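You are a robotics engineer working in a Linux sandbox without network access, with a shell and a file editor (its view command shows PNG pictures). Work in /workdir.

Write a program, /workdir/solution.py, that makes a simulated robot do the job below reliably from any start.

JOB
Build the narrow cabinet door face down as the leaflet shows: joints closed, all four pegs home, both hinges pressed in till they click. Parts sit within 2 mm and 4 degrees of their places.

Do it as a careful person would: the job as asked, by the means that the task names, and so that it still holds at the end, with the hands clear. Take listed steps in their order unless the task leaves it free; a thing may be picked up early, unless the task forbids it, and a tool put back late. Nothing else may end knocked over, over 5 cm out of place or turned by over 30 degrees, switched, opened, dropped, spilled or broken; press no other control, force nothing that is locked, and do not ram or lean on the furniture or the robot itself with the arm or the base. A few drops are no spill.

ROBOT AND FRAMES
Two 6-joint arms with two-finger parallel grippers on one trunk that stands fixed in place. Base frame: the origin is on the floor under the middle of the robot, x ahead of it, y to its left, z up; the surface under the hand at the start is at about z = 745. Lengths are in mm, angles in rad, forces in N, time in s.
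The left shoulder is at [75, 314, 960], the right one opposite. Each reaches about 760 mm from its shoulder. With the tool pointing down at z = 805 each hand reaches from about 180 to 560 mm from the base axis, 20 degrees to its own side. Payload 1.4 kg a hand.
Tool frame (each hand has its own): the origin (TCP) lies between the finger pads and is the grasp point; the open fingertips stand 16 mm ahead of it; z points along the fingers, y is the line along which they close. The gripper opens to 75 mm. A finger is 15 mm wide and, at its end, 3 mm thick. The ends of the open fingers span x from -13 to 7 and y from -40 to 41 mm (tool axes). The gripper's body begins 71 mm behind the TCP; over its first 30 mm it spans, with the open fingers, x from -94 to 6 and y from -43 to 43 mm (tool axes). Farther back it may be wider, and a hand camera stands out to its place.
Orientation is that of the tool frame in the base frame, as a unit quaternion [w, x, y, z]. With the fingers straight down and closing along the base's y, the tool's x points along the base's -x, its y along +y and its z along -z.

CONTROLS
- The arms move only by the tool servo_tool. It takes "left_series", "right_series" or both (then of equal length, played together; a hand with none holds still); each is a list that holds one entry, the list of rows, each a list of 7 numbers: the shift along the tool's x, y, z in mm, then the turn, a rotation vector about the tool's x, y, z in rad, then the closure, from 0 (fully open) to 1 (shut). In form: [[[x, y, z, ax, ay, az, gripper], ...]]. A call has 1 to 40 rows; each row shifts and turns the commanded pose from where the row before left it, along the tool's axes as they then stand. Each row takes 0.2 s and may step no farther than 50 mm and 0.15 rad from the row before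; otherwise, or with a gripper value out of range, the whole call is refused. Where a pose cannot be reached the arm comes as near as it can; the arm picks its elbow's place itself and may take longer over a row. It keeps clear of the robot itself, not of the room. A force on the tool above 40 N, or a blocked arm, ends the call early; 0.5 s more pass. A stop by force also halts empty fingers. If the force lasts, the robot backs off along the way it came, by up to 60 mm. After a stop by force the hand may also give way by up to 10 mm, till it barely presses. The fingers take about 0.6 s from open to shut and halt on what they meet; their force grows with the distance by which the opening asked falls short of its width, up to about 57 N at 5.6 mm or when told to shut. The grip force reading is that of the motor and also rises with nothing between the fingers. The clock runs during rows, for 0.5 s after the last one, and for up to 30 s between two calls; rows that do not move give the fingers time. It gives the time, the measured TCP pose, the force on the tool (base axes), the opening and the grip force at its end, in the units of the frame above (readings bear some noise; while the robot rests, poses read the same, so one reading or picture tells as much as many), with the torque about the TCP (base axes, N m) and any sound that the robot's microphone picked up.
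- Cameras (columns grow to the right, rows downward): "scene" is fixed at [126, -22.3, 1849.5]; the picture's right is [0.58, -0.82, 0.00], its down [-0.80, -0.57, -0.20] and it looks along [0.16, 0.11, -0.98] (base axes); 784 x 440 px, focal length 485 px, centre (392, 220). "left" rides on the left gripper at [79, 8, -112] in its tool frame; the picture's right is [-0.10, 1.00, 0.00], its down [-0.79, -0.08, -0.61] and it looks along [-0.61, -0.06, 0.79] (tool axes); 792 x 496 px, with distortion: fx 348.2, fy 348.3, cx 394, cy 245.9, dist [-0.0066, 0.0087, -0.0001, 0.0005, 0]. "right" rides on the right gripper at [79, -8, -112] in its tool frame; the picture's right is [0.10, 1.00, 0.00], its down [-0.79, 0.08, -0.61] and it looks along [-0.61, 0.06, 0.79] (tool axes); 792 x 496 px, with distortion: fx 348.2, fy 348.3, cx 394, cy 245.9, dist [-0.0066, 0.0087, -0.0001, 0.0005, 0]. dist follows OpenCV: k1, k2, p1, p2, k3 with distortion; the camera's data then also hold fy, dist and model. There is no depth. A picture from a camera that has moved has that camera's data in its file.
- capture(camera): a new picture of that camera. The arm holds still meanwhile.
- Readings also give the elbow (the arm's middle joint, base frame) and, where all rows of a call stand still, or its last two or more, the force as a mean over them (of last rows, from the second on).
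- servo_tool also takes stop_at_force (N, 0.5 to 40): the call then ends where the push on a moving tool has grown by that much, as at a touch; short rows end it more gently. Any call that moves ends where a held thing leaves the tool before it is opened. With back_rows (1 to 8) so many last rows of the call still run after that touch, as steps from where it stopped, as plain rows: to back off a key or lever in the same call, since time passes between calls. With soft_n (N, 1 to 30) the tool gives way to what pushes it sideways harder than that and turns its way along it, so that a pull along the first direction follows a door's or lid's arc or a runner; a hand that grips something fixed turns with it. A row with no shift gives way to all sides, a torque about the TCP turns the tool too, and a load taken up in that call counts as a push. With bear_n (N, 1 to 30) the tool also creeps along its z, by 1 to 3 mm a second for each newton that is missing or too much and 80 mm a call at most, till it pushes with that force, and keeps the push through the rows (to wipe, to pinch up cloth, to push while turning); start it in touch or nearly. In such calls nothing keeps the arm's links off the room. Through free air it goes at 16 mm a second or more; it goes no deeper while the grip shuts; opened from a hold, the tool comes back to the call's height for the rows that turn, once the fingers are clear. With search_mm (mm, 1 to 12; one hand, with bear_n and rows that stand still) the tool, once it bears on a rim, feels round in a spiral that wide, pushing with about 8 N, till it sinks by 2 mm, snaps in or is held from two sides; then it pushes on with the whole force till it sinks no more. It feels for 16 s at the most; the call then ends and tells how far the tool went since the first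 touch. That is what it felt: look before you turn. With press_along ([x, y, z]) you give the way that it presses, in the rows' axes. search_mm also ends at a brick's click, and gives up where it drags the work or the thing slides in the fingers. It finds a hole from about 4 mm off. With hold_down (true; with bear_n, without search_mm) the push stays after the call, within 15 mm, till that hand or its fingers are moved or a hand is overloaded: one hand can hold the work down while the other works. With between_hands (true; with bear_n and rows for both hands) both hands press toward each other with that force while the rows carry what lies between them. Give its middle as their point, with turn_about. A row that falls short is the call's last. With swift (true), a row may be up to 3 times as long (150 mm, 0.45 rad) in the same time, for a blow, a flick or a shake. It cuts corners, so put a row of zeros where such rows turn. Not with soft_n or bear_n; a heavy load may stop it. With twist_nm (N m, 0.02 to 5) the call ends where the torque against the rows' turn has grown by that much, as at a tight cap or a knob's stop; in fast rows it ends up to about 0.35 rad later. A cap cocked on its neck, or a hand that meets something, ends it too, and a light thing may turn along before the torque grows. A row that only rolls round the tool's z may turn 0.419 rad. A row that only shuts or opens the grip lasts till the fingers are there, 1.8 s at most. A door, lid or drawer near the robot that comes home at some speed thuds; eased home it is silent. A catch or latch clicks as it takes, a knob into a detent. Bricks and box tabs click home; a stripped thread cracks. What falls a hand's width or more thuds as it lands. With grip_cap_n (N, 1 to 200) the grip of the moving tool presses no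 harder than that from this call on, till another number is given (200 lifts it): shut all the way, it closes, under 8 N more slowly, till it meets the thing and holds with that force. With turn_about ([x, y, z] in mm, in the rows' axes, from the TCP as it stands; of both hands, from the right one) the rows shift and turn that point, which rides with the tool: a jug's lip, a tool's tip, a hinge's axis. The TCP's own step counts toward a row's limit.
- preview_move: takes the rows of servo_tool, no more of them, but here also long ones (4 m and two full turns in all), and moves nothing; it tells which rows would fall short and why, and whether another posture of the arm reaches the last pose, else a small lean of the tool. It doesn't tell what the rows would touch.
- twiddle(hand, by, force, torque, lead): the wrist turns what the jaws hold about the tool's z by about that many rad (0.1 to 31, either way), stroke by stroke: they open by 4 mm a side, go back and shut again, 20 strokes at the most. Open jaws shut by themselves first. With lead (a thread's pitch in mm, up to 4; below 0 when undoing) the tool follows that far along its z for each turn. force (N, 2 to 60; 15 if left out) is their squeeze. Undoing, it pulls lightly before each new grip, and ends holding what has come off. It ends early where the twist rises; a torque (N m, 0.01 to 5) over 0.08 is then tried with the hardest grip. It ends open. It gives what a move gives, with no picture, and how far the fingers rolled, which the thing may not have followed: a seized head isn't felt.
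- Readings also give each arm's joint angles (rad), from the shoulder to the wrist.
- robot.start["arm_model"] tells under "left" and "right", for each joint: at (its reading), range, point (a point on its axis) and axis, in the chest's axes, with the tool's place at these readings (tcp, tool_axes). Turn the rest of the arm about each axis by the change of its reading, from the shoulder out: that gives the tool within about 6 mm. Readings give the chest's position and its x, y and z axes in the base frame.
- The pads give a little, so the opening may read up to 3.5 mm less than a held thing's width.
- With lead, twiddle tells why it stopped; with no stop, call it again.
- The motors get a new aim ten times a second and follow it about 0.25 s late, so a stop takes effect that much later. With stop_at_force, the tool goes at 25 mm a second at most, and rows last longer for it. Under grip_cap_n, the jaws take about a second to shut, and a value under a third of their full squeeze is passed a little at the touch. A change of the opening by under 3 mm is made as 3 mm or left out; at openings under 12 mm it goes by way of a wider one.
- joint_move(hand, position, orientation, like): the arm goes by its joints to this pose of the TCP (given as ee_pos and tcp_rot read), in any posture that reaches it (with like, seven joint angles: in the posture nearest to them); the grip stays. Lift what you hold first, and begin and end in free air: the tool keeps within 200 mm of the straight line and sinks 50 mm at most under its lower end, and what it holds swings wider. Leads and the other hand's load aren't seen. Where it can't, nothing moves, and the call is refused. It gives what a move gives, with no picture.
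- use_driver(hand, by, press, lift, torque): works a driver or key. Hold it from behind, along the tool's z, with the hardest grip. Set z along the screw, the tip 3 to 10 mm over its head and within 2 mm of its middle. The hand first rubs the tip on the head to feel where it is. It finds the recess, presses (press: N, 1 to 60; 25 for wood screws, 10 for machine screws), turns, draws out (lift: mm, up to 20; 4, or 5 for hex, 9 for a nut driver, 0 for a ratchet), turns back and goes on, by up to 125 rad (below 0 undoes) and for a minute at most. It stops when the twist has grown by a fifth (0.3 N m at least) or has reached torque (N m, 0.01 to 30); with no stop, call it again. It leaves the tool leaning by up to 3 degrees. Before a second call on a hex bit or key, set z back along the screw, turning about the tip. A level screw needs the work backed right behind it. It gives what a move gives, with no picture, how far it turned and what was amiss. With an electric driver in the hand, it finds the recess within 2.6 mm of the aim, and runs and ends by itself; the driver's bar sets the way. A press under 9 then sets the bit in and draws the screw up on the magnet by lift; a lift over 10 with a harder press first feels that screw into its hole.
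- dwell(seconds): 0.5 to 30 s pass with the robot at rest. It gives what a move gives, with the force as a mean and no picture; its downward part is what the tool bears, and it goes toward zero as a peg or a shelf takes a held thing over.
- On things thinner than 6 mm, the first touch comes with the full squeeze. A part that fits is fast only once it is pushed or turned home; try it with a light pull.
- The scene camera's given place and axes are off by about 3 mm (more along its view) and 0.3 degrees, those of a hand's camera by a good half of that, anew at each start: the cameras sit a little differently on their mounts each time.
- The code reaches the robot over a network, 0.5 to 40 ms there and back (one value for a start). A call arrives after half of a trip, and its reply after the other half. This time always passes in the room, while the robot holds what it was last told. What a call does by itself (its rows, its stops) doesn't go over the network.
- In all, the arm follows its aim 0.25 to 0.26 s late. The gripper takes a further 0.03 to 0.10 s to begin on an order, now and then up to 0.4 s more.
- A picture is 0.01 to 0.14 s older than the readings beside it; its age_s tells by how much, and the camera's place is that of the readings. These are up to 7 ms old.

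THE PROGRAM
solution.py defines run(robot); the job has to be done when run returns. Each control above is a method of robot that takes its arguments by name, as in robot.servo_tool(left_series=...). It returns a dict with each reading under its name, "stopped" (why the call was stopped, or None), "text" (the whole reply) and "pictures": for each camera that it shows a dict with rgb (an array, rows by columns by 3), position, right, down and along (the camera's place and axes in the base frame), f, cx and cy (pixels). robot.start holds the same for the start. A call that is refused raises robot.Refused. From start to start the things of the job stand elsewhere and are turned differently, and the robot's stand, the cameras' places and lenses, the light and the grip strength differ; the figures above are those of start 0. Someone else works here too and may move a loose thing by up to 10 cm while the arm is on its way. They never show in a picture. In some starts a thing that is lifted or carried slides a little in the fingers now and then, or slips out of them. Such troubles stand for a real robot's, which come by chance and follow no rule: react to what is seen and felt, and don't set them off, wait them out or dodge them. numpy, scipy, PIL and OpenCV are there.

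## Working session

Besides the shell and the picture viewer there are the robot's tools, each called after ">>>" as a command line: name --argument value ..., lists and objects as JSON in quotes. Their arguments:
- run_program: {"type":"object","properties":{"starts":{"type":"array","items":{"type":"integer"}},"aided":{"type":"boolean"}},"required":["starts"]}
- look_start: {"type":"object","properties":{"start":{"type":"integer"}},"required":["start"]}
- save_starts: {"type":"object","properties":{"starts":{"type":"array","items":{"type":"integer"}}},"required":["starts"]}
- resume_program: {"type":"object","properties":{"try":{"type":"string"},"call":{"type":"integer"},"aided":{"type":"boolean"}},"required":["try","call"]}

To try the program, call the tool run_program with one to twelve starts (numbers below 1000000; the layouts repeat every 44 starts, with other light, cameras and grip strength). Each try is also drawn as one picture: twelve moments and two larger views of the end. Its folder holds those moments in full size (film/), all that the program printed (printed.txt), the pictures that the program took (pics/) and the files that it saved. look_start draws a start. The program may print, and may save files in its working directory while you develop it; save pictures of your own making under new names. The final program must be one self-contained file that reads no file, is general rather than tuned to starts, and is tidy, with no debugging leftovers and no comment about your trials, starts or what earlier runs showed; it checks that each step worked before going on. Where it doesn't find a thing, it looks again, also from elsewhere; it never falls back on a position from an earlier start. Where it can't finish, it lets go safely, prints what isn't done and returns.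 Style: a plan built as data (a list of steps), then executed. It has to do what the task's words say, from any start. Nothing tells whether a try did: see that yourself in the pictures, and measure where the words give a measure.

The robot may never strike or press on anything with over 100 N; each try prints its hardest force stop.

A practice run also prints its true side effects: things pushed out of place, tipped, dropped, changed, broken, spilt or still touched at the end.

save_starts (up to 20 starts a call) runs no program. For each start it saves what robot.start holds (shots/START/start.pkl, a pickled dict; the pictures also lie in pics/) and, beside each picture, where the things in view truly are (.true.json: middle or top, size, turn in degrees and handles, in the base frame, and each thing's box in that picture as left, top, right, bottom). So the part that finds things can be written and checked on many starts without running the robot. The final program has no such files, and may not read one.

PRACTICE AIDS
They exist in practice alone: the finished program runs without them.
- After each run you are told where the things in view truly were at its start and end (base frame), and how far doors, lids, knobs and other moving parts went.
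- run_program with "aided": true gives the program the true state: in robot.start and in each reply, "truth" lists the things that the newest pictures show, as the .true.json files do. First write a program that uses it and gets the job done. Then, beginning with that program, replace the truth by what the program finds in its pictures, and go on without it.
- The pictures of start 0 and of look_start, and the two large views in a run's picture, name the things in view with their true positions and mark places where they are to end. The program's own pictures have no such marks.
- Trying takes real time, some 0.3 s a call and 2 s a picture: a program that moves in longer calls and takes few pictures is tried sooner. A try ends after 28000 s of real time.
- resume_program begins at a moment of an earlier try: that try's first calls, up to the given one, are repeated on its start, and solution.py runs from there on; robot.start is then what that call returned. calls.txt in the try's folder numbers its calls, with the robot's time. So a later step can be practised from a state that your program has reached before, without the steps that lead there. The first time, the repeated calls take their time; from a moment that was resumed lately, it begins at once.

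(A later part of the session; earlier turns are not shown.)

```bash
cd /workdir; cat src/p6_shop.py src/p7_parts.py | head -c 29500
```

```text
from p5_arm import *
# ---------------------------------------------------------------- the things on the bench, and looking at them

FLAT = variances(15, 15, 0.1, 0.001, 0.001, 0.15)
LOOSE = variances(15, 15, 4, 0.08, 0.08, 0.15)
STIRRED = variances(2, 2, 0, 0, 0, 0.015)
NUDGED = variances(5, 5, 0, 0, 0, 0.04)
ROCKED = variances(0, 0, 0.7, 0.015, 0.015, 0.02)
CREEP = variances(0.1, 0.05, 0.1, 0.001, 0.003, 0.001)
SLIP = variances(4, 0.3, 4, 0.01, 0.15, 0.01)
OVER_THE_SHOULDER = np.array([-0.45, 0.0, 1.0])
SEARCH = [(x, y, (-0.3, 0.4 * lean, 1)) for lean in (0, 1, -1) for x, y in
          ((-200, 300), (-40, 350), (90, 330), (-200, 100), (-60, 150), (-200, -100), (-60, -120), (-200, -300), (-50, -300))]
AROUND = [OVER_THE_SHOULDER, (-0.3, 0.5, 1), (-0.3, -0.5, 1), (0.1, 0, 1), (-0.8, 0, 1)]
SIGHT_LINE = unit(np.array([-0.36, 0.0, 0.93]))


class Thing:
    """A part: its shape, the ways it can rest, the ways it can be gripped, and what is known of it.

    It is joined once it has entered its joint, and has a seat, which it follows from then on, once it is fast there.
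    """

    def __init__(self, name, shape, least, weight=0.0, rests=(), turns=1, grips=()):
        self.name, self.shape, self.least, self.weight = name, shape, least, weight
        self.rests, self.turns, self.grips = rests, turns, grips
        self.place, self.seat, self.known, self.missed, self.joined = np.eye(4), None, False, True, False
        self.groove, self.slack, self.snags = 0.0, None, []

    @property
    def T(self):
        return self.seat.T if self.seat else self.place

    @T.setter
    def T(self, T):
        self.place = T

    def rest_like(self, T):
        return min((rest for rest, _ in self.rests), key=lambda rest: abs(rest[2, 2] - T[2, 2]))

    def apart(self, A, B):
        """The farthest that a corner moves from the place A to the place B, unless the thing looks the same after it."""
        corners = self.shape.corners * ((0, 0, 1) if self.shape is PEG else 1)
        twins = [B, B @ at(yaw=np.pi)] if self.shape in (RAIL, PANEL) else [B]
        return min(np.linalg.norm(apply(A, corners) - apply(T, corners), axis=1).max() for T in twins)


class Place:
    """A pose in a thing's frame, which follows whatever is learnt of that thing."""

    def __init__(self, base, offset):
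        self.base, self.offset = base, offset

    @property
    def T(self):
        return self.base.T @ self.offset

    def moved(self, x=0.0, y=0.0, z=0.0):
        return Place(self.base, at(x, y, z) @ self.offset)


class Shop:
    """Both arms and all things: finds the things and moves the arms between them."""

    def __init__(self, robot, things):
        self.robot, self.things = robot, things
        self.chart = Chart(robot.start)
        self.arms = [Arm(robot, hand, self.chart) for hand in ('right', 'left')]
        self.bench = Thing('bench', BENCH, 0.3)
        self.bench.T = at(440, 50, BOARD_Z)
        self.parked = set()

    # ---- room to move

    def resting(self, *but):
        held = [arm.load for arm in self.arms]
        return [thing for thing in self.things if thing.known and thing not in held and thing not in but]

    def obstacles(self, *but):
        fixed = [(self.bench.T, body) for body in (BENCH, LEAFLET, TABLE, BESIDE_BOARD)] + [(np.eye(4), SHELF)]
        return fixed + [(thing.T, thing.shape) for thing in self.resting(*but)]

    def clutter(self, *but):
        """The obstacles that stand up from the board and the table."""
        return [(T, FITTINGS if body is BENCH else body) for T, body in self.obstacles(*but) if body is not TABLE]

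    @staticmethod
    def room(body, T, obstacles, enough=30.0):
        for place, other in obstacles:
            enough = clearance(body, T, other, place, enough) if enough > 0 else enough
        return enough

    def headroom(self, arm, q, obstacles, enough):
        tool = self.chart.tool(arm.hand, q)
        room = self.room(hand_body(arm.opening), tool, obstacles, enough)
        return self.room(arm.load.shape, tool @ arm.hold, obstacles, room) if arm.load else room

    def sweep(self, arm, start, end):
        """Joint positions from start to end, with the tool's height changing evenly."""
        A, B = self.chart.tool(arm.hand, start), self.chart.tool(arm.hand, end)
        count = int(max(np.linalg.norm(B[:3, 3] - A[:3, 3]) / 22, abs(end - start).max() / 0.08)) + 1
        path = []
        for t in np.arange(1, count + 1) / count:
            q = start + (end - start) * t
            T = self.chart.tool(arm.hand, q)
            level = arm.joints(raised(T, A[2, 3] + t * (B[2, 3] - A[2, 3]) - T[2, 3]), 0.01)
            path.append(q if level is None or abs(level - q).max() > 0.5 else level)
        return path

    def waypoints(self, arm, goal):
        """Joint positions over and behind both ends of a move and in between, with the ends first."""
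        A, B = arm.tool, self.chart.tool(arm.hand, goal)
        middle = self.chart.tool(arm.hand, (arm.q + goal) / 2)
        tools = [at(x=-back, z=up) @ T for T in (A, B) for back in (0, 50, 110) for up in (0, 25, 60, 110, 170) if back or up]
        tools += [raised(T, max(A[2, 3], B[2, 3]) - T[2, 3]) for T in (A, B)]
        tools += [pose(middle[:3, :3], (x, middle[1, 3], BOARD_Z + z)) for x in (290, 350, 420) for z in (50, 80, 130, 200)]
        return [arm.q, goal] + [q for q in (arm.joints(T, 0.03) for T in tools) if q is not None]

    def route_costs(self, arm, nodes):
        """Short ways are cheap; an empty hand keeps high over whatever may have been moved, a full one keeps low."""
        tips = np.array([apply(self.chart.tool(arm.hand, q), FINGERTIP) for q in nodes])
        across = np.linalg.norm(tips[:, None, :2] - tips[:, :2], axis=2) + 60 * abs(np.array(nodes)[:, None] - nodes).max(2)
        height = tips[:, 2] - BOARD_Z
        dislike = np.maximum(height - 60, 0) / 40 if arm.load else np.maximum(95 - height, 0) / 12
        return 25 + abs(height[:, None] - height) + across * (1 + np.maximum(dislike[:, None], dislike))

    def travel(self, arm, goal):
        for other in self.arms:
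            if other is not arm:
                self.park(other)
        self.parked.discard(arm.hand)
        self.cross(arm, goal)

    def cross(self, arm, goal, margin=14.0):
        """Moves the arm to the joints goal by the lowest way that keeps clear of everything."""
        obstacles = self.obstacles() + [(other.tool, hand_body(75)) for other in self.arms if other is not arm]
        ends = [(forward(arm.hand, q)[:3, 3], self.headroom(arm, q, obstacles, margin)) for q in (arm.q, goal)]

        def clear(q):
            here = forward(arm.hand, q)[:3, 3]
            needed = min([margin] + [room - 1.5 + 0.2 * np.linalg.norm(here - end) for end, room in ends])
            return self.headroom(arm, q, obstacles, margin) >= needed - 1e-6

        nodes = self.waypoints(arm, goal)
        costs, legs = self.route_costs(arm, nodes), {}
        for k in range(2, len(nodes)):
            if not clear(nodes[k]):
                costs[k] = costs[:, k] = np.inf
        while True:
            length, before = dijkstra(costs, indices=0, return_predecessors=True)
            if np.isinf(length[1]):
                raise OutOfReach('no clear way for the %s arm' % arm.hand)
            way = [1]
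            while way[0]:
                way.insert(0, before[way[0]])
            for a, b in zip(way, way[1:]):
                if (a, b) not in legs:
                    legs[a, b] = self.sweep(arm, nodes[a], nodes[b])
                    if not all(clear(q) for q in legs[a, b]):
                        costs[a, b] = np.inf
                        break
            else:
                return arm.follow([q for a, b in zip(way, way[1:]) for q in legs[a, b] + [nodes[b]]])

    def park(self, arm):
        if arm.hand not in self.parked:
            self.cross(arm, inverse(arm.hand, pose(DOWN, (255, 335 * SIDE[arm.hand], 1000))))
            arm.resync()
            self.parked.add(arm.hand)

    # ---- looking

    def picture(self, arm):
        view = View(self.robot.capture(camera=arm.hand)['pictures'][arm.hand], arm.opening)
        view.arm, view.q, view.effort, view.seen = arm.hand, arm.q, arm.effort, {}
        view.load = [(arm.load, arm.hold)] if arm.load else []
        self.chart.aim(view)
        return view

    def screens(self, view, thing):
        """What may hide the thing in this view."""
        screens = [(other.T, other.shape.solids) for other in self.resting(thing) if self.in_the_way(view, other, thing)]
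        screens += [(view.tool @ T, load.shape.solids) for load, T in view.load if load is not thing]
        screens += [(np.eye(4), SHELF.solids)]
        fixed = LEAFLET.solids + FITTINGS.solids * (thing is not self.bench)
        return screens + [(self.bench.T, fixed)] * self.bench.known

    @staticmethod
    def in_the_way(view, other, thing):
        if not thing.known:
            return True
        (a, ra), (b, rb) = [(apply(t.T, t.shape.middle) - view.eye, t.shape.radius) for t in (other, thing)]
        return np.linalg.norm(unit(a) - unit(b)) < 1.5 * (ra / np.linalg.norm(a) + rb / np.linalg.norm(b)) + 0.05

    @staticmethod
    def match(view, thing, spread, screens, distance):
        """The thing's best fit within the spread around where it is expected."""
        blur = 350 * np.sqrt(np.trace(spread[:3, :3])) / distance
        if blur < 2.5 or thing.shape is BENCH:
            return refine(view, thing.shape, thing.T, thing.T, spread, screens)
        turn = 1.5 * np.sqrt(spread[5, 5])
        guesses = [nudge(thing.T, np.r_[np.zeros(5), a]) for a in ((0, -turn, turn) if turn * thing.shape.radius > 3 else (0,))]
        fit = locate(view, thing.shape, guesses, spread, int(min(3 * blur + 4, 100)), screens, 3)
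        return refine(view, thing.shape, fit.T, thing.T, spread, screens, (3, 2))

    def measure(self, view, thing, wanted=True):
        """Fits a thing near where it is expected and, if it is there, learns from it."""
        spread = self.chart.spread(view, thing)
        screens = self.screens(view, thing)
        index, _, _, _, shown = contour(view, thing.shape, thing.T, screens)
        if len(index) < 25 or not wanted and len(index) < 60 and shown < 0.5:
            return False
        distance = np.linalg.norm(apply(thing.T, thing.shape.edge[index]) - view.eye, axis=1).mean()
        fit = self.match(view, thing, spread, screens, distance)
        if fit.score < thing.least + 0.1 and thing is not self.bench and (wanted or shown > 0.4):
            moved = NUDGED + 6 * ROCKED * (thing.shape is HINGE)
            wider = self.match(view, thing, spread + moved, screens, distance)
            if wider.score > max(thing.least + 0.1, fit.score + 0.15):
                fit = wider
                self.chart.loosen(thing, moved)
        if fit.score >= thing.least + 0.1 and self.chart.surprise(view, thing, fit) > 5:
            self.chart.doubt(view.arm)
            self.chart.loosen(thing, STIRRED * (thing is not self.bench))
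        if fit.score < thing.least or fit.count < 25 or self.chart.surprise(view, thing, fit) > 7:
            thing.missed |= shown > 0.4 and distance < 400
            return False
        self.chart.update(view, thing, fit)
        view.seen[thing], thing.missed = fit, False
        if thing.shape is RAIL and not thing.joined:
            self.read_groove(view, thing, screens)
        return True

    @staticmethod
    def read_groove(view, rail, screens):
        """A rail's grooved edge has a dark band; turns the rail about if the band is on the other side."""
        side = np.sign(apply(inv(rail.T), view.eye)[1])
        points = apply(rail.T, [[(x, 26 * side, z) for x in range(-20, 21, 2)] for z in (16, 9.5, 3)])
        shown, pixels = view.shows(points.reshape(-1, 3), screens, 3).reshape(3, -1).all(0), view.project(points)
        height = np.linalg.norm(pixels[0, 10] - pixels[2, 10])
        if shown.sum() >= 8 and height >= 9 and side * unit(view.eye - points[1, 10]) @ rail.T[:3, 1] > 0.2:
            upper, middle, lower = np.log(np.median(view.sample(pixels)[:, shown], 1) + 1)
            rail.groove += side * min(height, 18) / 12 * np.clip((middle - (upper + lower) / 2 + 0.1) / 0.1, -1, 1)
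            if rail.groove < 0:
                rail.T, rail.groove = rail.T @ at(yaw=np.pi), -rail.groove

    def measure_load(self, view, arm):
        """Fits the load in the hand, where it was or where it has slid to."""
        load, T = arm.load, view.tool @ arm.hold
        turn, screens = np.kron(np.eye(2), view.tool[:3, :3]), self.screens(view, load)
        if load.shape is PEG:
            screens += [(thing.T, thing.shape.blots) for thing in self.resting() + [self.bench] if thing.shape is not PEG]
        spread = turn @ (load.slack + CREEP) @ turn.T
        fit = refine(view, load.shape, T, T, spread, screens, (4, 3, 2))
        wide = turn @ (load.slack + SLIP) @ turn.T
        for good, angles in ((0.75, (0, -0.12, 0.12, -0.25, 0.25)), (0.35, (-0.4, 0.4, -0.55, 0.55, -0.7, 0.7))):
            if fit.score < good:
                guesses = [view.tool @ pose(ry(a)) @ arm.hold for a in angles]
                slid = refine(view, load.shape, locate(view, load.shape, guesses, wide, 24, screens, 4).T, T, wide, screens, (3, 2))
                if slid.score > max(fit.score + 0.1, 0.45) and slid.count > 0.7 * fit.count:
                    fit, spread = slid, wide
        if fit.score > 0.3:
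            arm.hold, load.T, view.seen[load] = inv(view.tool) @ fit.T, fit.T, fit
            load.slack = turn.T @ np.linalg.inv(np.linalg.inv(spread) + 0.3 * fit.info) @ turn
            view.load = [(load, arm.hold)]

    def look(self, arm, *wanted):
        """Takes a picture and measures the wanted things, and the larger things as landmarks."""
        view = self.picture(arm)
        if arm.load:
            self.measure_load(view, arm)
        marks = [thing for thing in self.resting(*wanted) if thing.shape is not PEG]
        marks.sort(key=lambda thing: -thing.shape.radius)
        for thing in marks[:1] + [self.bench] + marks[1:] + list(wanted):
            if thing.known and not thing.seat:
                self.measure(view, thing, thing in wanted)
        if arm.load:
            arm.load.T = view.tool @ arm.hold
        return view

    def watch(self, arm, thing):
        """Looks at a thing that has just been moved; returns whether it is where it should be."""
        thing.missed = thing not in self.look(arm, thing).seen
        return not thing.missed

    def vantages(self, arms, point, distance, toward=UP, unlike=()):
        """Free tool poses, best first, from which a hand camera sees point from about the direction toward."""
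        options = []
        for arm in arms:
            azimuth = np.arctan2(point[1] - 300 * SIDE[arm.hand], point[0] - 60)
            for yaw, pitch, lean in itertools.product(range(-100, 101, 20), range(-45, 46, 15), (-30, -15, 0, 15, 30)):
                R = rz(azimuth + yaw * DEG) @ ry(pitch * DEG) @ rx(lean * DEG) @ DOWN
                back = -R @ SIGHT_LINE
                cost = np.linalg.norm(back - toward) + abs(yaw) / 500 + abs(lean) / 200 + 0.15 * (arm.hand in self.parked)
                cost += sum(max(0, 0.6 - np.linalg.norm(R - view.tool[:3, :3]) / 2) for view in unlike)
                options.append((cost, arm, pose(R, point + back * distance - R @ self.chart.mount[arm.hand][:3, 3])))
        obstacles = self.obstacles()
        for _, arm, T in sorted(options, key=lambda option: option[0]):
            eye = apply(T, self.chart.mount[arm.hand][:3, 3])
            if T[0, 3] < 200 or SHELF.solids[0].hides(eye, point[None], 5)[0]:
                continue
            q = arm.joints(T)
            if q is not None and self.headroom(arm, q, obstacles, 25) >= 25:
                yield arm, q

    def look_at(self, point, distance, *wanted, arms=None, **where):
        for arm, q in itertools.islice(self.vantages(arms or self.arms, point, distance, **where), 6):
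            with contextlib.suppress(OutOfReach):
                self.travel(arm, q)
                return self.look(arm, *wanted)
        raise OutOfReach('no place to look from')

    # ---- finding

    def seeds(self, view, thing):
        """Places on and around the board at which the picture has edges that no known thing accounts for."""
        xs, ys = np.arange(-335, 190, 2.5), np.arange(-440, 490, 2.5)
        X, Y = np.meshgrid(xs, ys, indexing='ij')
        points = apply(self.bench.T, np.stack([X, Y, 0 * X + 10], -1).reshape(-1, 3))
        pixels = view.project(points).reshape(*X.shape, 2)
        busy = view.sample(pixels, np.linalg.norm(view.slopes, axis=2)) > 0.55
        busy &= (np.linalg.norm(points - view.eye, axis=1) < 480).reshape(X.shape)
        rim = apply(self.bench.T, BOARD.corners[BOARD.corners[:, 2] == 0])
        known = np.zeros(view.grey.shape, np.uint8)
        for a, b in itertools.combinations(rim, 2):
            if np.linalg.norm(a - b) < 900:
                line = np.linspace(a, b, 60)
                cv2.polylines(known, [np.int32(view.project(line[(line - view.eye) @ view.camera[:3, 2] > 30]))], False, 1, 13)
        busy &= view.sample(pixels, known) == 0
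        busy[busy] = view.shows(points[busy.ravel()], self.screens(view, thing), 5.0)
        mass = cv2.boxFilter(np.float32(busy), -1, (13, 13), normalize=False)
        seeds = []
        while mass.max() > 10 and len(seeds) < 40:
            i, j = np.unravel_index(mass.argmax(), mass.shape)
            seeds.append(apply(self.bench.T, (xs[i], ys[j], 0)))
            mass[np.hypot(X - xs[i], Y - ys[j]) < 36] = 0
        return seeds

    def on_board(self, thing, T, margin):
        """Whether the thing, or the middle part of a long one, is over the board."""
        corners = thing.shape.middle + (thing.shape.corners - thing.shape.middle) * (0.6 if thing.shape.radius > 90 else 1)
        xy = apply(inv(self.bench.T) @ T, corners)[:, :2]
        return (xy > BOARD.corners.min(0)[:2] + margin).all() and (xy < BOARD.corners.max(0)[:2] - margin).all()

    def settle_on(self, view, thing, fit, screens):
        """The fit and its spread, taken as resting on the board wherever the picture allows that."""
        rest = thing.rest_like(fit.T)
        level = at(*fit.T[:2, 3], BOARD_Z, yaw_of(fit.T)) @ rest
        spread = FLAT + ROCKED * (tilt_of(rest) > 0)
        if self.on_board(thing, level, 0) and np.linalg.norm(gap(level, fit.T)[3:]) < 0.12:
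            flat = refine(view, thing.shape, level, level, spread + variances(0, 0, 0.6, 0.004, 0.004, 0), screens, (5, 3, 2))
            if flat.score > fit.score - 0.06:
                return at(*flat.T[:2, 3], BOARD_Z, yaw_of(flat.T)) @ rest, spread
        return fit.T, LOOSE

    def candidates(self, view, thing, seeds):
        """Fits of the thing in this view, turned every way around each seed; a long thing has one end at the seed."""
        screens, shape, matches = self.screens(view, thing), thing.shape, []
        anchor = shape.middle + (0, (shape.high[1] - 12) * (shape.radius > 90), 0)
        for seed in seeds:
            reach = int(30 * 350 / np.linalg.norm(seed - view.eye))
            near = [(T, solids) for T, solids in screens if self.covers(view, T, solids, seed, shape.radius + anchor[1] + 40)]
            found = []
            for rest, yaws in thing.rests:
                for yaw in yaws:
                    T = at(yaw=yaw) @ rest
                    T[:2, 3] += seed[:2] - apply(T, anchor)[:2]
                    found += slide(view, shape, raised(T, BOARD_Z), reach, near, 1, 0.5)
            matches += sorted(found, key=lambda match: -match[0])[:3]
        fits, solid = [], [(T, body) for T, body in self.obstacles(thing) if body is not BESIDE_BOARD]
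        for _, T in sorted(matches, key=lambda match: -match[0])[:14]:
            leans = (0, 0.22, -0.22) if shape is PLAIN_STILE and not self.on_board(thing, T, 5) else (0,)
            for turn, lean in itertools.product(np.arange(thing.turns) * np.pi, leans):
                guess = T @ pose(rz(turn) @ ry(lean))
                prior = raised(guess, thing.rest_like(T)[2, 3] + BOARD_Z - guess[2, 3])
                fit = refine(view, shape, guess, prior, LOOSE, screens, (9, 6, 4, 3, 2, 2))
                if fit.shown > 0.5 and self.room(shape, fit.T, solid, 1) > -5:
                    fits.append(fit)
        return sorted(fits, key=lambda fit: -fit.trust)

    @staticmethod
    def covers(view, T, solids, point, radius):
        return any(s.hides(apply(inv(T), view.eye), apply(inv(T), [point]), radius)[0] for s in solids)

    def spot(self, views, thing, near=None):
        """Searches the views for a thing whose place is not known, everywhere or only near a point."""
        found, searches = [], []
        thing.known = thing.joined = False
        for view in views:
            self.chart.aim(view)
            seeds = self.seeds(view, thing)
            searches.append(([s for s in seeds if near is None or np.linalg.norm(s - near) < thing.shape.radius + 130], view))
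        for seeds, view in sorted(searches, key=lambda search: -len(search[0])):
            found += [(fit.trust, view, fit) for fit in self.candidates(view, thing, seeds)[:1]]
            if found and found[-1][0] > thing.least + 0.28:
                break
        trust, view, fit = max(found, key=lambda f: f[0], default=(0, None, None))
        if trust >= thing.least + 0.07:
            self.chart.put(thing, *self.settle_on(view, thing, fit, self.screens(view, thing)))
            thing.known, thing.groove = True, 0.0
            thing.known = self.measure(view, thing)
        thing.missed = True
        return thing.known

    def inspect(self, thing, distance=230, toward=OVER_THE_SHOULDER, unlike=()):
        return self.look_at(apply(thing.T, thing.shape.middle), distance + 0.5 * thing.shape.radius, thing, toward=unit(toward), unlike=unlike)

    def confirm(self, thing):
        """Looks closely where the thing is thought to be, until two views agree on its place there or nearby."""
        views, doubts = [], 0
        for toward in AROUND[:3] * thing.joined:
            self.chart.loosen(thing, STIRRED)
            views.append(self.inspect(thing, 250, np.array(toward), views))
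            if thing in views[-1].seen:
                return True
        for toward in AROUND:
            expected, thing.known = thing.T, True
            self.chart.loosen(thing, NUDGED)
            views.append(self.inspect(thing, 250, np.array(toward), views))
            before, now = ([0] + [view.seen[thing].trust - thing.least if thing in view.seen else 0 for view in views])[-2:]
            note('confirm', thing.name, before, now)
            if now > 0.25 or min(before, now) > 0.1 or self.spot(
                    views[-1:], thing, apply(expected, thing.shape.middle)) and thing.apart(expected, thing.T) < 20:
                thing.missed = False
                return True
            doubts += not thing.known
            note('unconfirmed', thing.name, thing.known, thing.apart(expected, thing.T))
            if doubts > 2:
                break
        thing.known = False
        return False

    def find(self, thing):
        """Looks for a thing where it last was, then all over the bench."""
        note('find', thing.name, thing.known)
        if thing.known and self.confirm(thing):
            return True
        for x, y, toward in SEARCH:
            with contextlib.suppress(OutOfReach):
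                view = self.look_at(apply(self.bench.T, (x, y, 10)), 290, toward=unit(np.array(toward)))
                if self.spot([view], thing) and self.confirm(thing):
                    return True
        thing.missed = False
        return False
from p6_shop import *
# ---------------------------------------------------------------- the parts and how they are gripped


class Grip:
    """A tool pose in a part's frame, with the part's width between the fingers; slant is how level the camera's sight of it is."""

    def __init__(self, yaw, pitch, centre, depth, width, cost):
        R = rz(yaw) @ ry(pitch) @ DOWN
        self.T = pose(R, np.array(centre) + R @ (depth * FINGER_AXIS - FINGERTIP))
        self.width, self.cost, self.slant = width, cost, np.linalg.norm(unit(apply(self.T, (79, 0, -112)))[:2])


def flat_grips(yaw, width, height, shifts):
    """Grips from above on a part that lies on the board, with the fingertips just over the board."""
    grips = []
    for flip, pitch, shift in itertools.product((0, np.pi), np.arange(-40, 41, 10) * DEG, shifts):
        depth = (height - 3.0 - 6.5 * abs(np.sin(pitch))) / -(ry(pitch) @ DOWN @ FINGER_AXIS)[2]
        grips.append(Grip(yaw + flip, pitch, rz(yaw) @ (shift, 0, height), depth, width, (pitch / 0.6) ** 2 + (shift / 30) ** 2))
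    return grips


def hinge_grips():
    """Grips on the hinge's arm, and across its cup for where the arm cannot be got at."""
    holds = ((58, 11), (58, 5), (66, 4), (50, 5), (42, 6.5), (34, 5))
    grips = [Grip(flip, pitch * DEG, (1, 0, height), depth, 16, (11 - depth) / 10)
             for flip in (0, np.pi) for pitch in range(-150, 151, 10) for height, depth in holds]
    grips += [Grip(flip, pitch * DEG, (0, 0, 3), 3, 35, 5) for flip in (0, np.pi) for pitch in range(-130, 131, 10)]
    return [grip for grip in grips if clearance(hand_body(grip.width + 4), grip.T, HINGE, np.eye(4)) > 1.0]


def peg_grips():
    """Grips on the peg's upper end, and shallow slanting ones for a peg that lies on its side."""
    holds = [(pitch, 31, 7 - abs(pitch) / 25, (pitch / 35) ** 2) for pitch in range(-50, 51, 10)]
    holds += [(side * pitch, 29, depth, 4) for side in (1, -1) for pitch, depth in ((45, -2.2), (52, -1.2), (60, -0.3))]
    return [Grip(yaw * DEG, pitch * DEG, (0, 0, height), depth, 8, cost) for yaw in range(0, 360, 15) for pitch, height, depth, cost in holds]


def door_parts():
    def around(span, step):
        return np.arange(0, span, step) * DEG

    level = np.eye(4)
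    stile = flat_grips(np.pi / 2, 52, 10, (0, -20, 20, -40, 40))
    rail = flat_grips(0, 52, 10, (0,)) + [Grip(yaw, pitch * DEG, (0, 0, 19), 4.5 - abs(pitch) / 12, 48, 6)
                                          for yaw in (np.pi / 2, -np.pi / 2) for pitch in (-20, 0, 20)]
    hinge, hinge_rests = hinge_grips(), [(level, around(360, 30)), (pose(ry(-105 * DEG), (0, 0, 21)), around(360, 15))]
    peg, peg_rests = peg_grips(), [(level, [0]), (pose(ry(np.pi / 2), (0, 0, 4)), around(180, 15))]
    parts = [Thing('bored stile', BORED_STILE, 0.5, 1.5, [(level, around(360, 4))], 2, stile),
             Thing('plain stile', PLAIN_STILE, 0.4, 1.6, [(level, around(360, 4))], 2, stile),
             Thing('panel', PANEL, 0.5, 0.6, [(level, around(360, 5))], 1, flat_grips(np.pi / 2, 59, 9, (0, -20, 20)))]
    parts += [Thing('rail', RAIL, 0.47, 0.3, [(level, around(180, 12))], 2, rail) for _ in range(2)]
    parts += [Thing('hinge', HINGE, 0.3, 0.6, hinge_rests, 1, hinge) for _ in range(2)]
    return parts + [Thing('peg', PEG, 0.35, 0.0, peg_rests, 1, peg) for _ in range(4)]
```

```bash
cd /workdir; cat src/p6_shop.py src/p7_parts.py | tail -c +29501; cat src/p8_hands.py
```

```text
from p7_parts import *
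# ---------------------------------------------------------------- picking up, carrying and setting down

SNUG, ROOMY, WIDE = 9, 15, 22
CAREFUL = (0.7, 0.7, 0.7, 0.012, 0.012, 0.012)
GRASPED = variances(0.7, 0.7, 0.3, 0.004, 0.004, 0.008)
PINCHED = variances(1, 1, 0, 0, 0, 0.015)
SET_DOWN = variances(2, 2, 0.1, 0.001, 0.001, 0.03)
SPARE_SPOTS = list(itertools.product((-90, -130, -170, -210), range(-300, 301, 60)))


class Hands(Shop):
    """Chooses grips and arms, and moves things from place to place, by way of spare spots where one grip won't do."""

    # ---- choosing

    def rough_costs(self, thing, places):
        """For each place, arm and grip: how awkward that is for the joints."""
        tools = np.array(places)[:, None] @ np.array([grip.T for grip in thing.grips])
        lowest = (tools[..., 2, :3] @ hand_body(0).corners.T).min(-1) + tools[..., 2, 3]
        floor = np.array([min(BOARD_Z, apply(T, thing.shape.corners)[:, 2].min()) for T in places])
        costs = []
        for arm in self.arms:
            q = np.array([self.chart.rough_joints(arm.hand, at(z=z) @ tools) for z in (0, 45)])
            room = np.nan_to_num(np.minimum(q - np.maximum(JOINT_LOW, (-9, -9, 0.45, -9, -9, -9)), JOINT_HIGH - q), nan=-1).min(0)
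            cost = 2 * np.exp(-room / 0.15).sum(-1) + [grip.cost for grip in thing.grips]
            costs.append(np.where((room.min(-1) > 0.09) & (lowest > floor[:, None] + 0.5), cost, np.inf))
        return np.concatenate(costs, 1)

    def leeway(self, thing, T, grip, spare=SNUG):
        """How near the open hand comes to other things on its way down to this grip."""
        body, tool = hand_body(min(75, grip.width + spare)), T @ grip.T
        if self.room(body, tool, [(self.bench.T, GROUND)], 2) < 0.5:
            return 0.0
        others = self.clutter(thing)
        return min(self.room(body, raised(tool, z), others, 12) for z in (0, 15, 35))

    def spare_places(self, thing):
        """Where the thing may be let go on the board, each with the place in which it then comes to rest."""
        places = []
        for (rest, _), (x, y), yaw in itertools.product(thing.rests, SPARE_SPOTS, np.arange(0, 360, 30) * DEG):
            if thing.shape is PEG and (yaw or tilt_of(rest)):
                continue
            T = at(yaw=yaw) @ rest
            T[:2, 3] += (x, y) - apply(T, thing.shape.middle)[:2]
            if self.on_board(thing, self.bench.T @ T, 4):
                places.append((T, T))
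                if thing.shape is HINGE and not tilt_of(rest):
                    places.append((T @ at(x=-16) @ pose(ry(-15 * DEG)) @ at(x=16), T))
        return places

    def is_free(self, thing, T, room=12):
        return self.room(thing.shape, T, self.clutter(thing), room) >= room

    def choose(self, thing, goals, most):
        """The cost and the first move of the easiest way to any goal: arm, grip, and the goal or else a spare place.

        A goal is a list of places that the thing has to pass in one grip.
        """
        spare, count = self.spare_places(thing), len(thing.grips)
        drops = [self.bench.T @ drop for drop, _ in spare]
        rests = [self.bench.T @ rest for _, rest in spare]
        tables = {'start': ([[thing.T]], self.rough_costs(thing, [thing.T])),
                  'goal': ([[place.T for place in goal] for goal in goals],
                           np.array([self.rough_costs(thing, [place.T for place in goal]).max(0) for goal in goals])),
                  'drop': ([[T] for T in drops], self.rough_costs(thing, drops)),
                  'rest': ([[T] for T in rests], self.rough_costs(thing, rests))}
        start, goal, drop, rest = (costs for _, costs in tables.values())
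        goal += np.tile([0 if thing.shape.bright else 3 * grip.slant ** 6 for grip in thing.grips], 2)
        for grip in thing.snags:
            start += np.tile([4 * np.exp(-np.linalg.norm(gap(grip.T, other.T) * (1, 1, 1, 30, 30, 30)) / 8) for other in thing.grips], 2)
        checked = set()
        for _ in range(1500):
            held, links = [start[0]], []
            for _ in range(most):
                down = held[-1] + drop
                up = down.min(1)[:, None] + 4 + rest
                held.append(up.min(0))
                links.append((up.argmin(0), down.argmin(1)))
            totals = np.array(held)[:, None] + goal
            hops, g, k = np.unravel_index(totals.argmin(), totals.shape)
            if np.isinf(totals.min()):
                break
            way = [('goal', g, k)]
            for spots, grips in links[:hops][::-1]:
                way += [('rest', spots[k], k), ('drop', spots[k], grips[spots[k]])]
                k = grips[spots[k]]
            way.append(('start', 0, k))
            fresh = [entry for entry in way if entry not in checked]
            if not fresh:
                target = goals[g] if not hops else [Place(self.bench, T) for T in spare[way[-2][1]]]
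                return totals.min(), self.arms[k // count], thing.grips[k % count], target, not hops
            for table, row, k in fresh:
                checked.add((table, row, k))
                places, costs = tables[table]
                if table == 'drop' and not self.is_free(thing, places[row][0]):
                    costs[row] = np.inf
                    continue
                room = min(self.leeway(thing, T, thing.grips[k % count]) for T in places[row])
                cost = 8 * np.exp((1 - room) / 2.5) if room >= 1 else np.inf
                for twin in (k % count, k % count + count):
                    costs[row, twin] += cost
                    checked.add((table, row, twin))
        return np.inf, None, None, None, False

    # ---- handling

    def lift_for(self, thing, tool):
        """How far the hand has to rise for its fingertips to be over the thing."""
        return apply(thing.T, thing.shape.corners)[:, 2].max() - apply(tool, FINGERTIP)[2]

    def reach(self, arm, T):
        q = arm.joints(T, 0.02)
        if q is None:
            raise OutOfReach('the %s arm cannot reach that far' % arm.hand)
        self.travel(arm, q)

    def take(self, arm, thing, grip):
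        spare = max((WIDE, ROOMY, SNUG), key=lambda spare: min(spare / 2, self.leeway(thing, thing.T, grip, spare)))
        lift = self.lift_for(thing, thing.T @ grip.T)
        thing.snags.append(grip)
        self.open(arm, grip.width + spare)
        self.reach(arm, raised(thing.T @ grip.T, lift + 22))
        for height in (lift + 5, 0):
            self.make_sure(thing, thing in self.look(arm, thing).seen, 'is not where it was')
            arm.straight(raised(thing.T @ grip.T, height))
        arm.settle(thing.T @ grip.T, (1.2, 1.2, 0.8, 0.015, 0.015, 0.015), FINGERTIP, tries=5)
        self.make_sure(thing, np.linalg.norm(arm.miss(thing.T @ grip.T, FINGERTIP)[:3]) < 3.5, 'is not reached by the fingers')
        arm.grip(0)
        self.chart.loosen(thing, PINCHED)
        self.make_sure(thing, -5 < arm.opening - grip.width < 2.5, 'is not between the fingers')
        seen = thing in self.look(arm, thing).seen or thing.shape is PEG
        note('took', thing.name, arm.hand, seen, arm.opening, arm.miss(thing.T @ grip.T, FINGERTIP) * (1, 1, 1, 57, 57, 57))
        self.make_sure(thing, seen and np.linalg.norm(arm.miss(thing.T @ grip.T, FINGERTIP)[:3]) < 5, 'has dodged the fingers')
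        arm.load, arm.hold, arm.width = thing, inv(arm.tool) @ thing.T, arm.opening
        thing.slack = GRASPED * (1 if thing.shape.bright else 4)
        if not thing.joined:
            arm.straight(raised(arm.tool, 24))
            self.check_load(arm)
        thing.snags.clear()

    @staticmethod
    def make_sure(thing, holds, trouble):
        if not holds:
            thing.missed = True
            raise Setback('the %s %s' % (thing.name, trouble))

    def open(self, arm, opening):
        if abs(arm.opening - min(opening, 75)) > 3:
            arm.grip(opening)

    def check_load(self, arm):
        """Looks at the load, which has to be in the hand still and, unless it is small and dark, plain to see."""
        view = self.look(arm)
        if not arm.holds or arm.load.shape.bright and arm.load not in view.seen:
            raise Setback('the %s is not safe in the hand' % arm.load.name)

    def tool_for(self, arm, place):
        return place.T @ inv(arm.hold)

    def steer(self, arm, place, point, tolerance, way=UP, looks=3):
        """Brings a point of the load to its place, and looks again until the pictures agree."""
        for _ in range(looks):
            arm.settle(self.tool_for(arm, place), tolerance, apply(arm.hold, point), way)
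            self.check_load(arm)
            if abs(arm.astray(self.tool_for(arm, place), tolerance, apply(arm.hold, point), way)[0]).max() < 1.3:
                return True
        return False

    def lower(self, arm, place, height=20):
        """Carries the load over its place and down to just above it."""
        self.reach(arm, self.tool_for(arm, place.moved(z=height)))
        self.check_load(arm)
        arm.straight(self.tool_for(arm, place.moved(z=3)))

    def let_go(self, arm, spare, rest=None, spread=SET_DOWN):
        """Opens the hand and lifts it clear; rest is where the load will settle. Returns whether it is seen there."""
        thing, T = arm.load, arm.tool @ arm.hold
        if rest:
            self.chart.tie(thing, rest.base, spread, rest.offset)
        elif thing.shape.bright:
            self.chart.put(thing, at(*T[:2, 3], BOARD_Z, yaw_of(T)), spread)
        else:
            self.chart.put(thing, T, variances(1, 1, 2, 0.02, 0.02, 0.02))
        arm.load = None
        arm.unburden()
        arm.grip(arm.opening + spare + 2)
        arm.straight(raised(arm.tool, self.lift_for(thing, arm.tool) + 15), free=False)
        if not arm.in_step:
            arm.resync()
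        return self.watch(arm, thing)

    def touch_down(self, arm, drop, rest):
        arm.straight(self.tool_for(arm, drop.moved(z=3)))
        arm.settle(self.tool_for(arm, drop.moved(z=2)), (2, 2, 1, 0.015, 0.015, 0.03), arm.hold[:3, 3])
        arm.straight(self.tool_for(arm, drop.moved(z=-0.5)), free=False)
        return self.let_go(arm, SNUG, rest)

    def set_down(self, arm, drop, rest):
        thing = arm.load
        self.reach(arm, self.tool_for(arm, drop.moved(z=20)))
        self.check_load(arm)
        self.make_sure(thing, self.touch_down(arm, drop, rest) or self.confirm(thing), 'did not stay where it was put')

    def fetch(self, things, goals):
        """Gets the handiest of some things into a hand that can take it along a goal; returns the arm and that goal."""
        for _ in range(6):
            ways = [(*self.choose(thing, goals, 0 if thing.joined else 3), thing) for thing in things]
            cost, arm, grip, target, final, thing = min(ways, key=lambda way: way[0])
            if np.isinf(cost):
                raise Setback('no grip takes the %s to its place' % thing.name)
            note('fetch', thing.name, arm.hand, cost, final, self.in_door(thing.T)[:3, 3], tilt_of(thing.T) / DEG, 'grip', grip.T[:3, 3], grip.T[:3, 2])
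            self.take(arm, thing, grip)
            if final:
                return arm, target
            self.set_down(arm, *target)
            things = [thing]
        raise Setback('the %s keeps coming to lie wrong' % thing.name)

    def move_aside(self, thing, zone):
        """Sets the thing down on a spare spot outside a zone of the bench."""
        rests = [Place(self.bench, rest) for drop, rest in self.spare_places(thing) if drop is rest]
        goals = [[rest] for rest in rests if clearance(thing.shape, rest.offset, zone, np.eye(4), 12) >= 12 and self.is_free(thing, rest.T, 25)]
        arm, (rest,) = self.fetch([thing], goals)
        self.set_down(arm, rest, rest)

    def unload(self, arm):
        """Leaves what the hand holds in its joint, or else on the nearest free spot, level if the hand can do that."""
        thing = arm.load
        if thing.joined:
            return self.let_go(arm, 5)
        self.rise(arm, apply(thing.T, thing.shape.corners)[:, 2].min(), 24)
        here = inv(self.bench.T) @ thing.T
        rest = thing.rest_like(here)
        heading = np.arctan2(here[1, 2], here[0, 2]) if thing.shape is PEG and tilt_of(rest) else yaw_of(here)
        spots = sorted([tuple(here[:2, 3])] + SPARE_SPOTS, key=lambda spot: np.linalg.norm(spot - here[:2, 3]))
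        for R, (x, y), turn in itertools.product((rz(heading) @ rest[:3, :3], here[:3, :3]), spots, (0, -0.6, 0.6)):
            place = Place(self.bench, pose(rz(turn) @ R, (x, y, -(thing.shape.corners @ R[2]).min())))
            tool = self.tool_for(arm, place)
            if self.on_board(thing, place.T, 15) and self.is_free(thing, place.T) and all(
                    arm.joints(raised(tool, z)) is not None for z in (0, 45)) and self.room(
                    hand_body(arm.opening + SNUG), tool, self.obstacles(), 1) > -1:
                self.reach(arm, raised(tool, 20))
                self.look(arm)
                return self.touch_down(arm, place, place)
        self.shove(arm, raised(arm.tool, -150), -UP, 2, arm.hold[:3, 3], 6.0)
        arm.ease(-UP)
        self.let_go(arm, SNUG)
        thing.missed = True

    @staticmethod
    def rise(arm, z, height):
        """Lifts the hand straight up till what is now at z is height over the board, or as far as the arm reaches."""
        for share in (1, 0.6, 0.3):
            above = raised(arm.tool, share * max(0, BOARD_Z + height - z))
            if arm.joints(above, 0.015) is not None:
                return arm.straight(above, free=False)

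    def free_hands(self):
        """After a setback: sets down what is held, notes what was lost, and lifts the hands clear."""
        for arm in self.arms:
            if arm.hand in self.parked:
                continue
            arm.follow([arm.q + arm.give], free=False)
            arm.unburden()
            if arm.holds:
                self.unload(arm)
            elif arm.load:
                lost, arm.load = arm.load, None
                lost.missed = True
            if arm.opening < 74 and arm.closure > 0.95:
                arm.grip(arm.opening + SNUG)
            self.rise(arm, apply(arm.tool, FINGERTIP)[2], 90)
            if not arm.in_step:
                arm.resync()

    # ---- pushing

    def shove(self, arm, tool, way, most, point, step=3.0, enough=0.4):
        """Moves along way toward the pose tool, pressing harder while it sticks; returns how far it stays short."""
        force, aside = 0.0, np.zeros(3)
        for _ in range(60):
            miss = arm.miss(tool, point)[:3]
            short = miss @ way
            across = miss - short * way
            note('shove', short, force, (arm.miss(tool, point) * (1, 1, 1, 1000, 1000, 1000)).round(1), aside, arm.force)
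            if short < enough or force > most or np.linalg.norm(arm.force) > most + 11:
                break
            astray = np.linalg.norm(across) > 1.3 and np.linalg.norm(aside) < 1.5
            aside = aside + 0.15 * across if astray else aside * (0.5 if across @ aside < np.linalg.norm(aside) else 1)
            ahead = 0 if astray else min(step, short + 0.5)
            arm.straight(at(*way * (ahead - short)) @ tool, force=way * force + aside, point=point, free=False, pace=8.0)
            gained = short - arm.miss(tool, point)[:3] @ way
            if not astray:
                force = force * 1.35 + 1.0 if gained < 0.3 * ahead else force * 0.6 if gained > 1.3 * ahead else force
        return short

    @staticmethod
    def push_postures(height):
        """Tool poses against an edge of some height, with opening and cost: spread fingers head on, or shut ones side on."""
        postures = [(ry(pitch * DEG) @ DOWN, 70, abs(pitch + 32) / 57) for pitch in range(-40, -14, 5)]
        postures += [(ry(pitch * DEG) @ rz(yaw * DEG) @ DOWN, 0, 1.5 + abs(pitch + 22) / 57) for pitch in (-10, -20, -30) for yaw in (90, -90)]
        for R, opening, cost in postures:
            fingers = Body(hand_body(opening).solids[:2], 1.0).points @ R.T
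            lift = 4.5 - fingers[:, 2].min()
            yield pose(R, (-fingers[fingers[:, 2] + lift < height, 0].max(), 0, lift)), opening, cost

    def push(self, edge, height, distance, most):
        """Pushes a part's edge by distance along its x."""
        options = []
        for (offset, opening, cost), arm in itertools.product(self.push_postures(height), self.arms):
            tools = [edge.T @ at(x=x, z=z) @ offset for x, z in ((-5, 30), (-5, 0), (distance, 0))]
            joints = [arm.joints(T, 0.1) for T in tools]
            room = min(self.room(hand_body(opening), T, self.clutter(), 10) for T in tools[:2])
            if all(q is not None for q in joints) and room > 1.5:
                options.append((cost - room / 20 + np.exp(-(joints[2][2] - 0.5) / 0.3), arm, offset, opening))
        if not options:
            raise Setback('no room to push')
        _, arm, offset, opening = min(options, key=lambda option: option[0])
        note('push', arm.hand, opening, offset[:3, 2], offset[:3, 3])
        self.open(arm, opening)
        self.reach(arm, edge.T @ at(x=-5, z=30) @ offset)
        self.look(arm)
        arm.straight(edge.T @ at(x=-5) @ offset)
        arm.settle(edge.T @ at(x=-5) @ offset, (1.5, 1.5, 1, 0.02, 0.02, 0.012), FINGERTIP)
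        way = edge.T[:3, 0]
        self.shove(arm, edge.T @ at(x=distance) @ offset, way, most, FINGERTIP, 4.0)
        arm.ease(way, 3)
        arm.straight(at(*(-5 * way + 30 * UP)) @ arm.tool, free=False)
```

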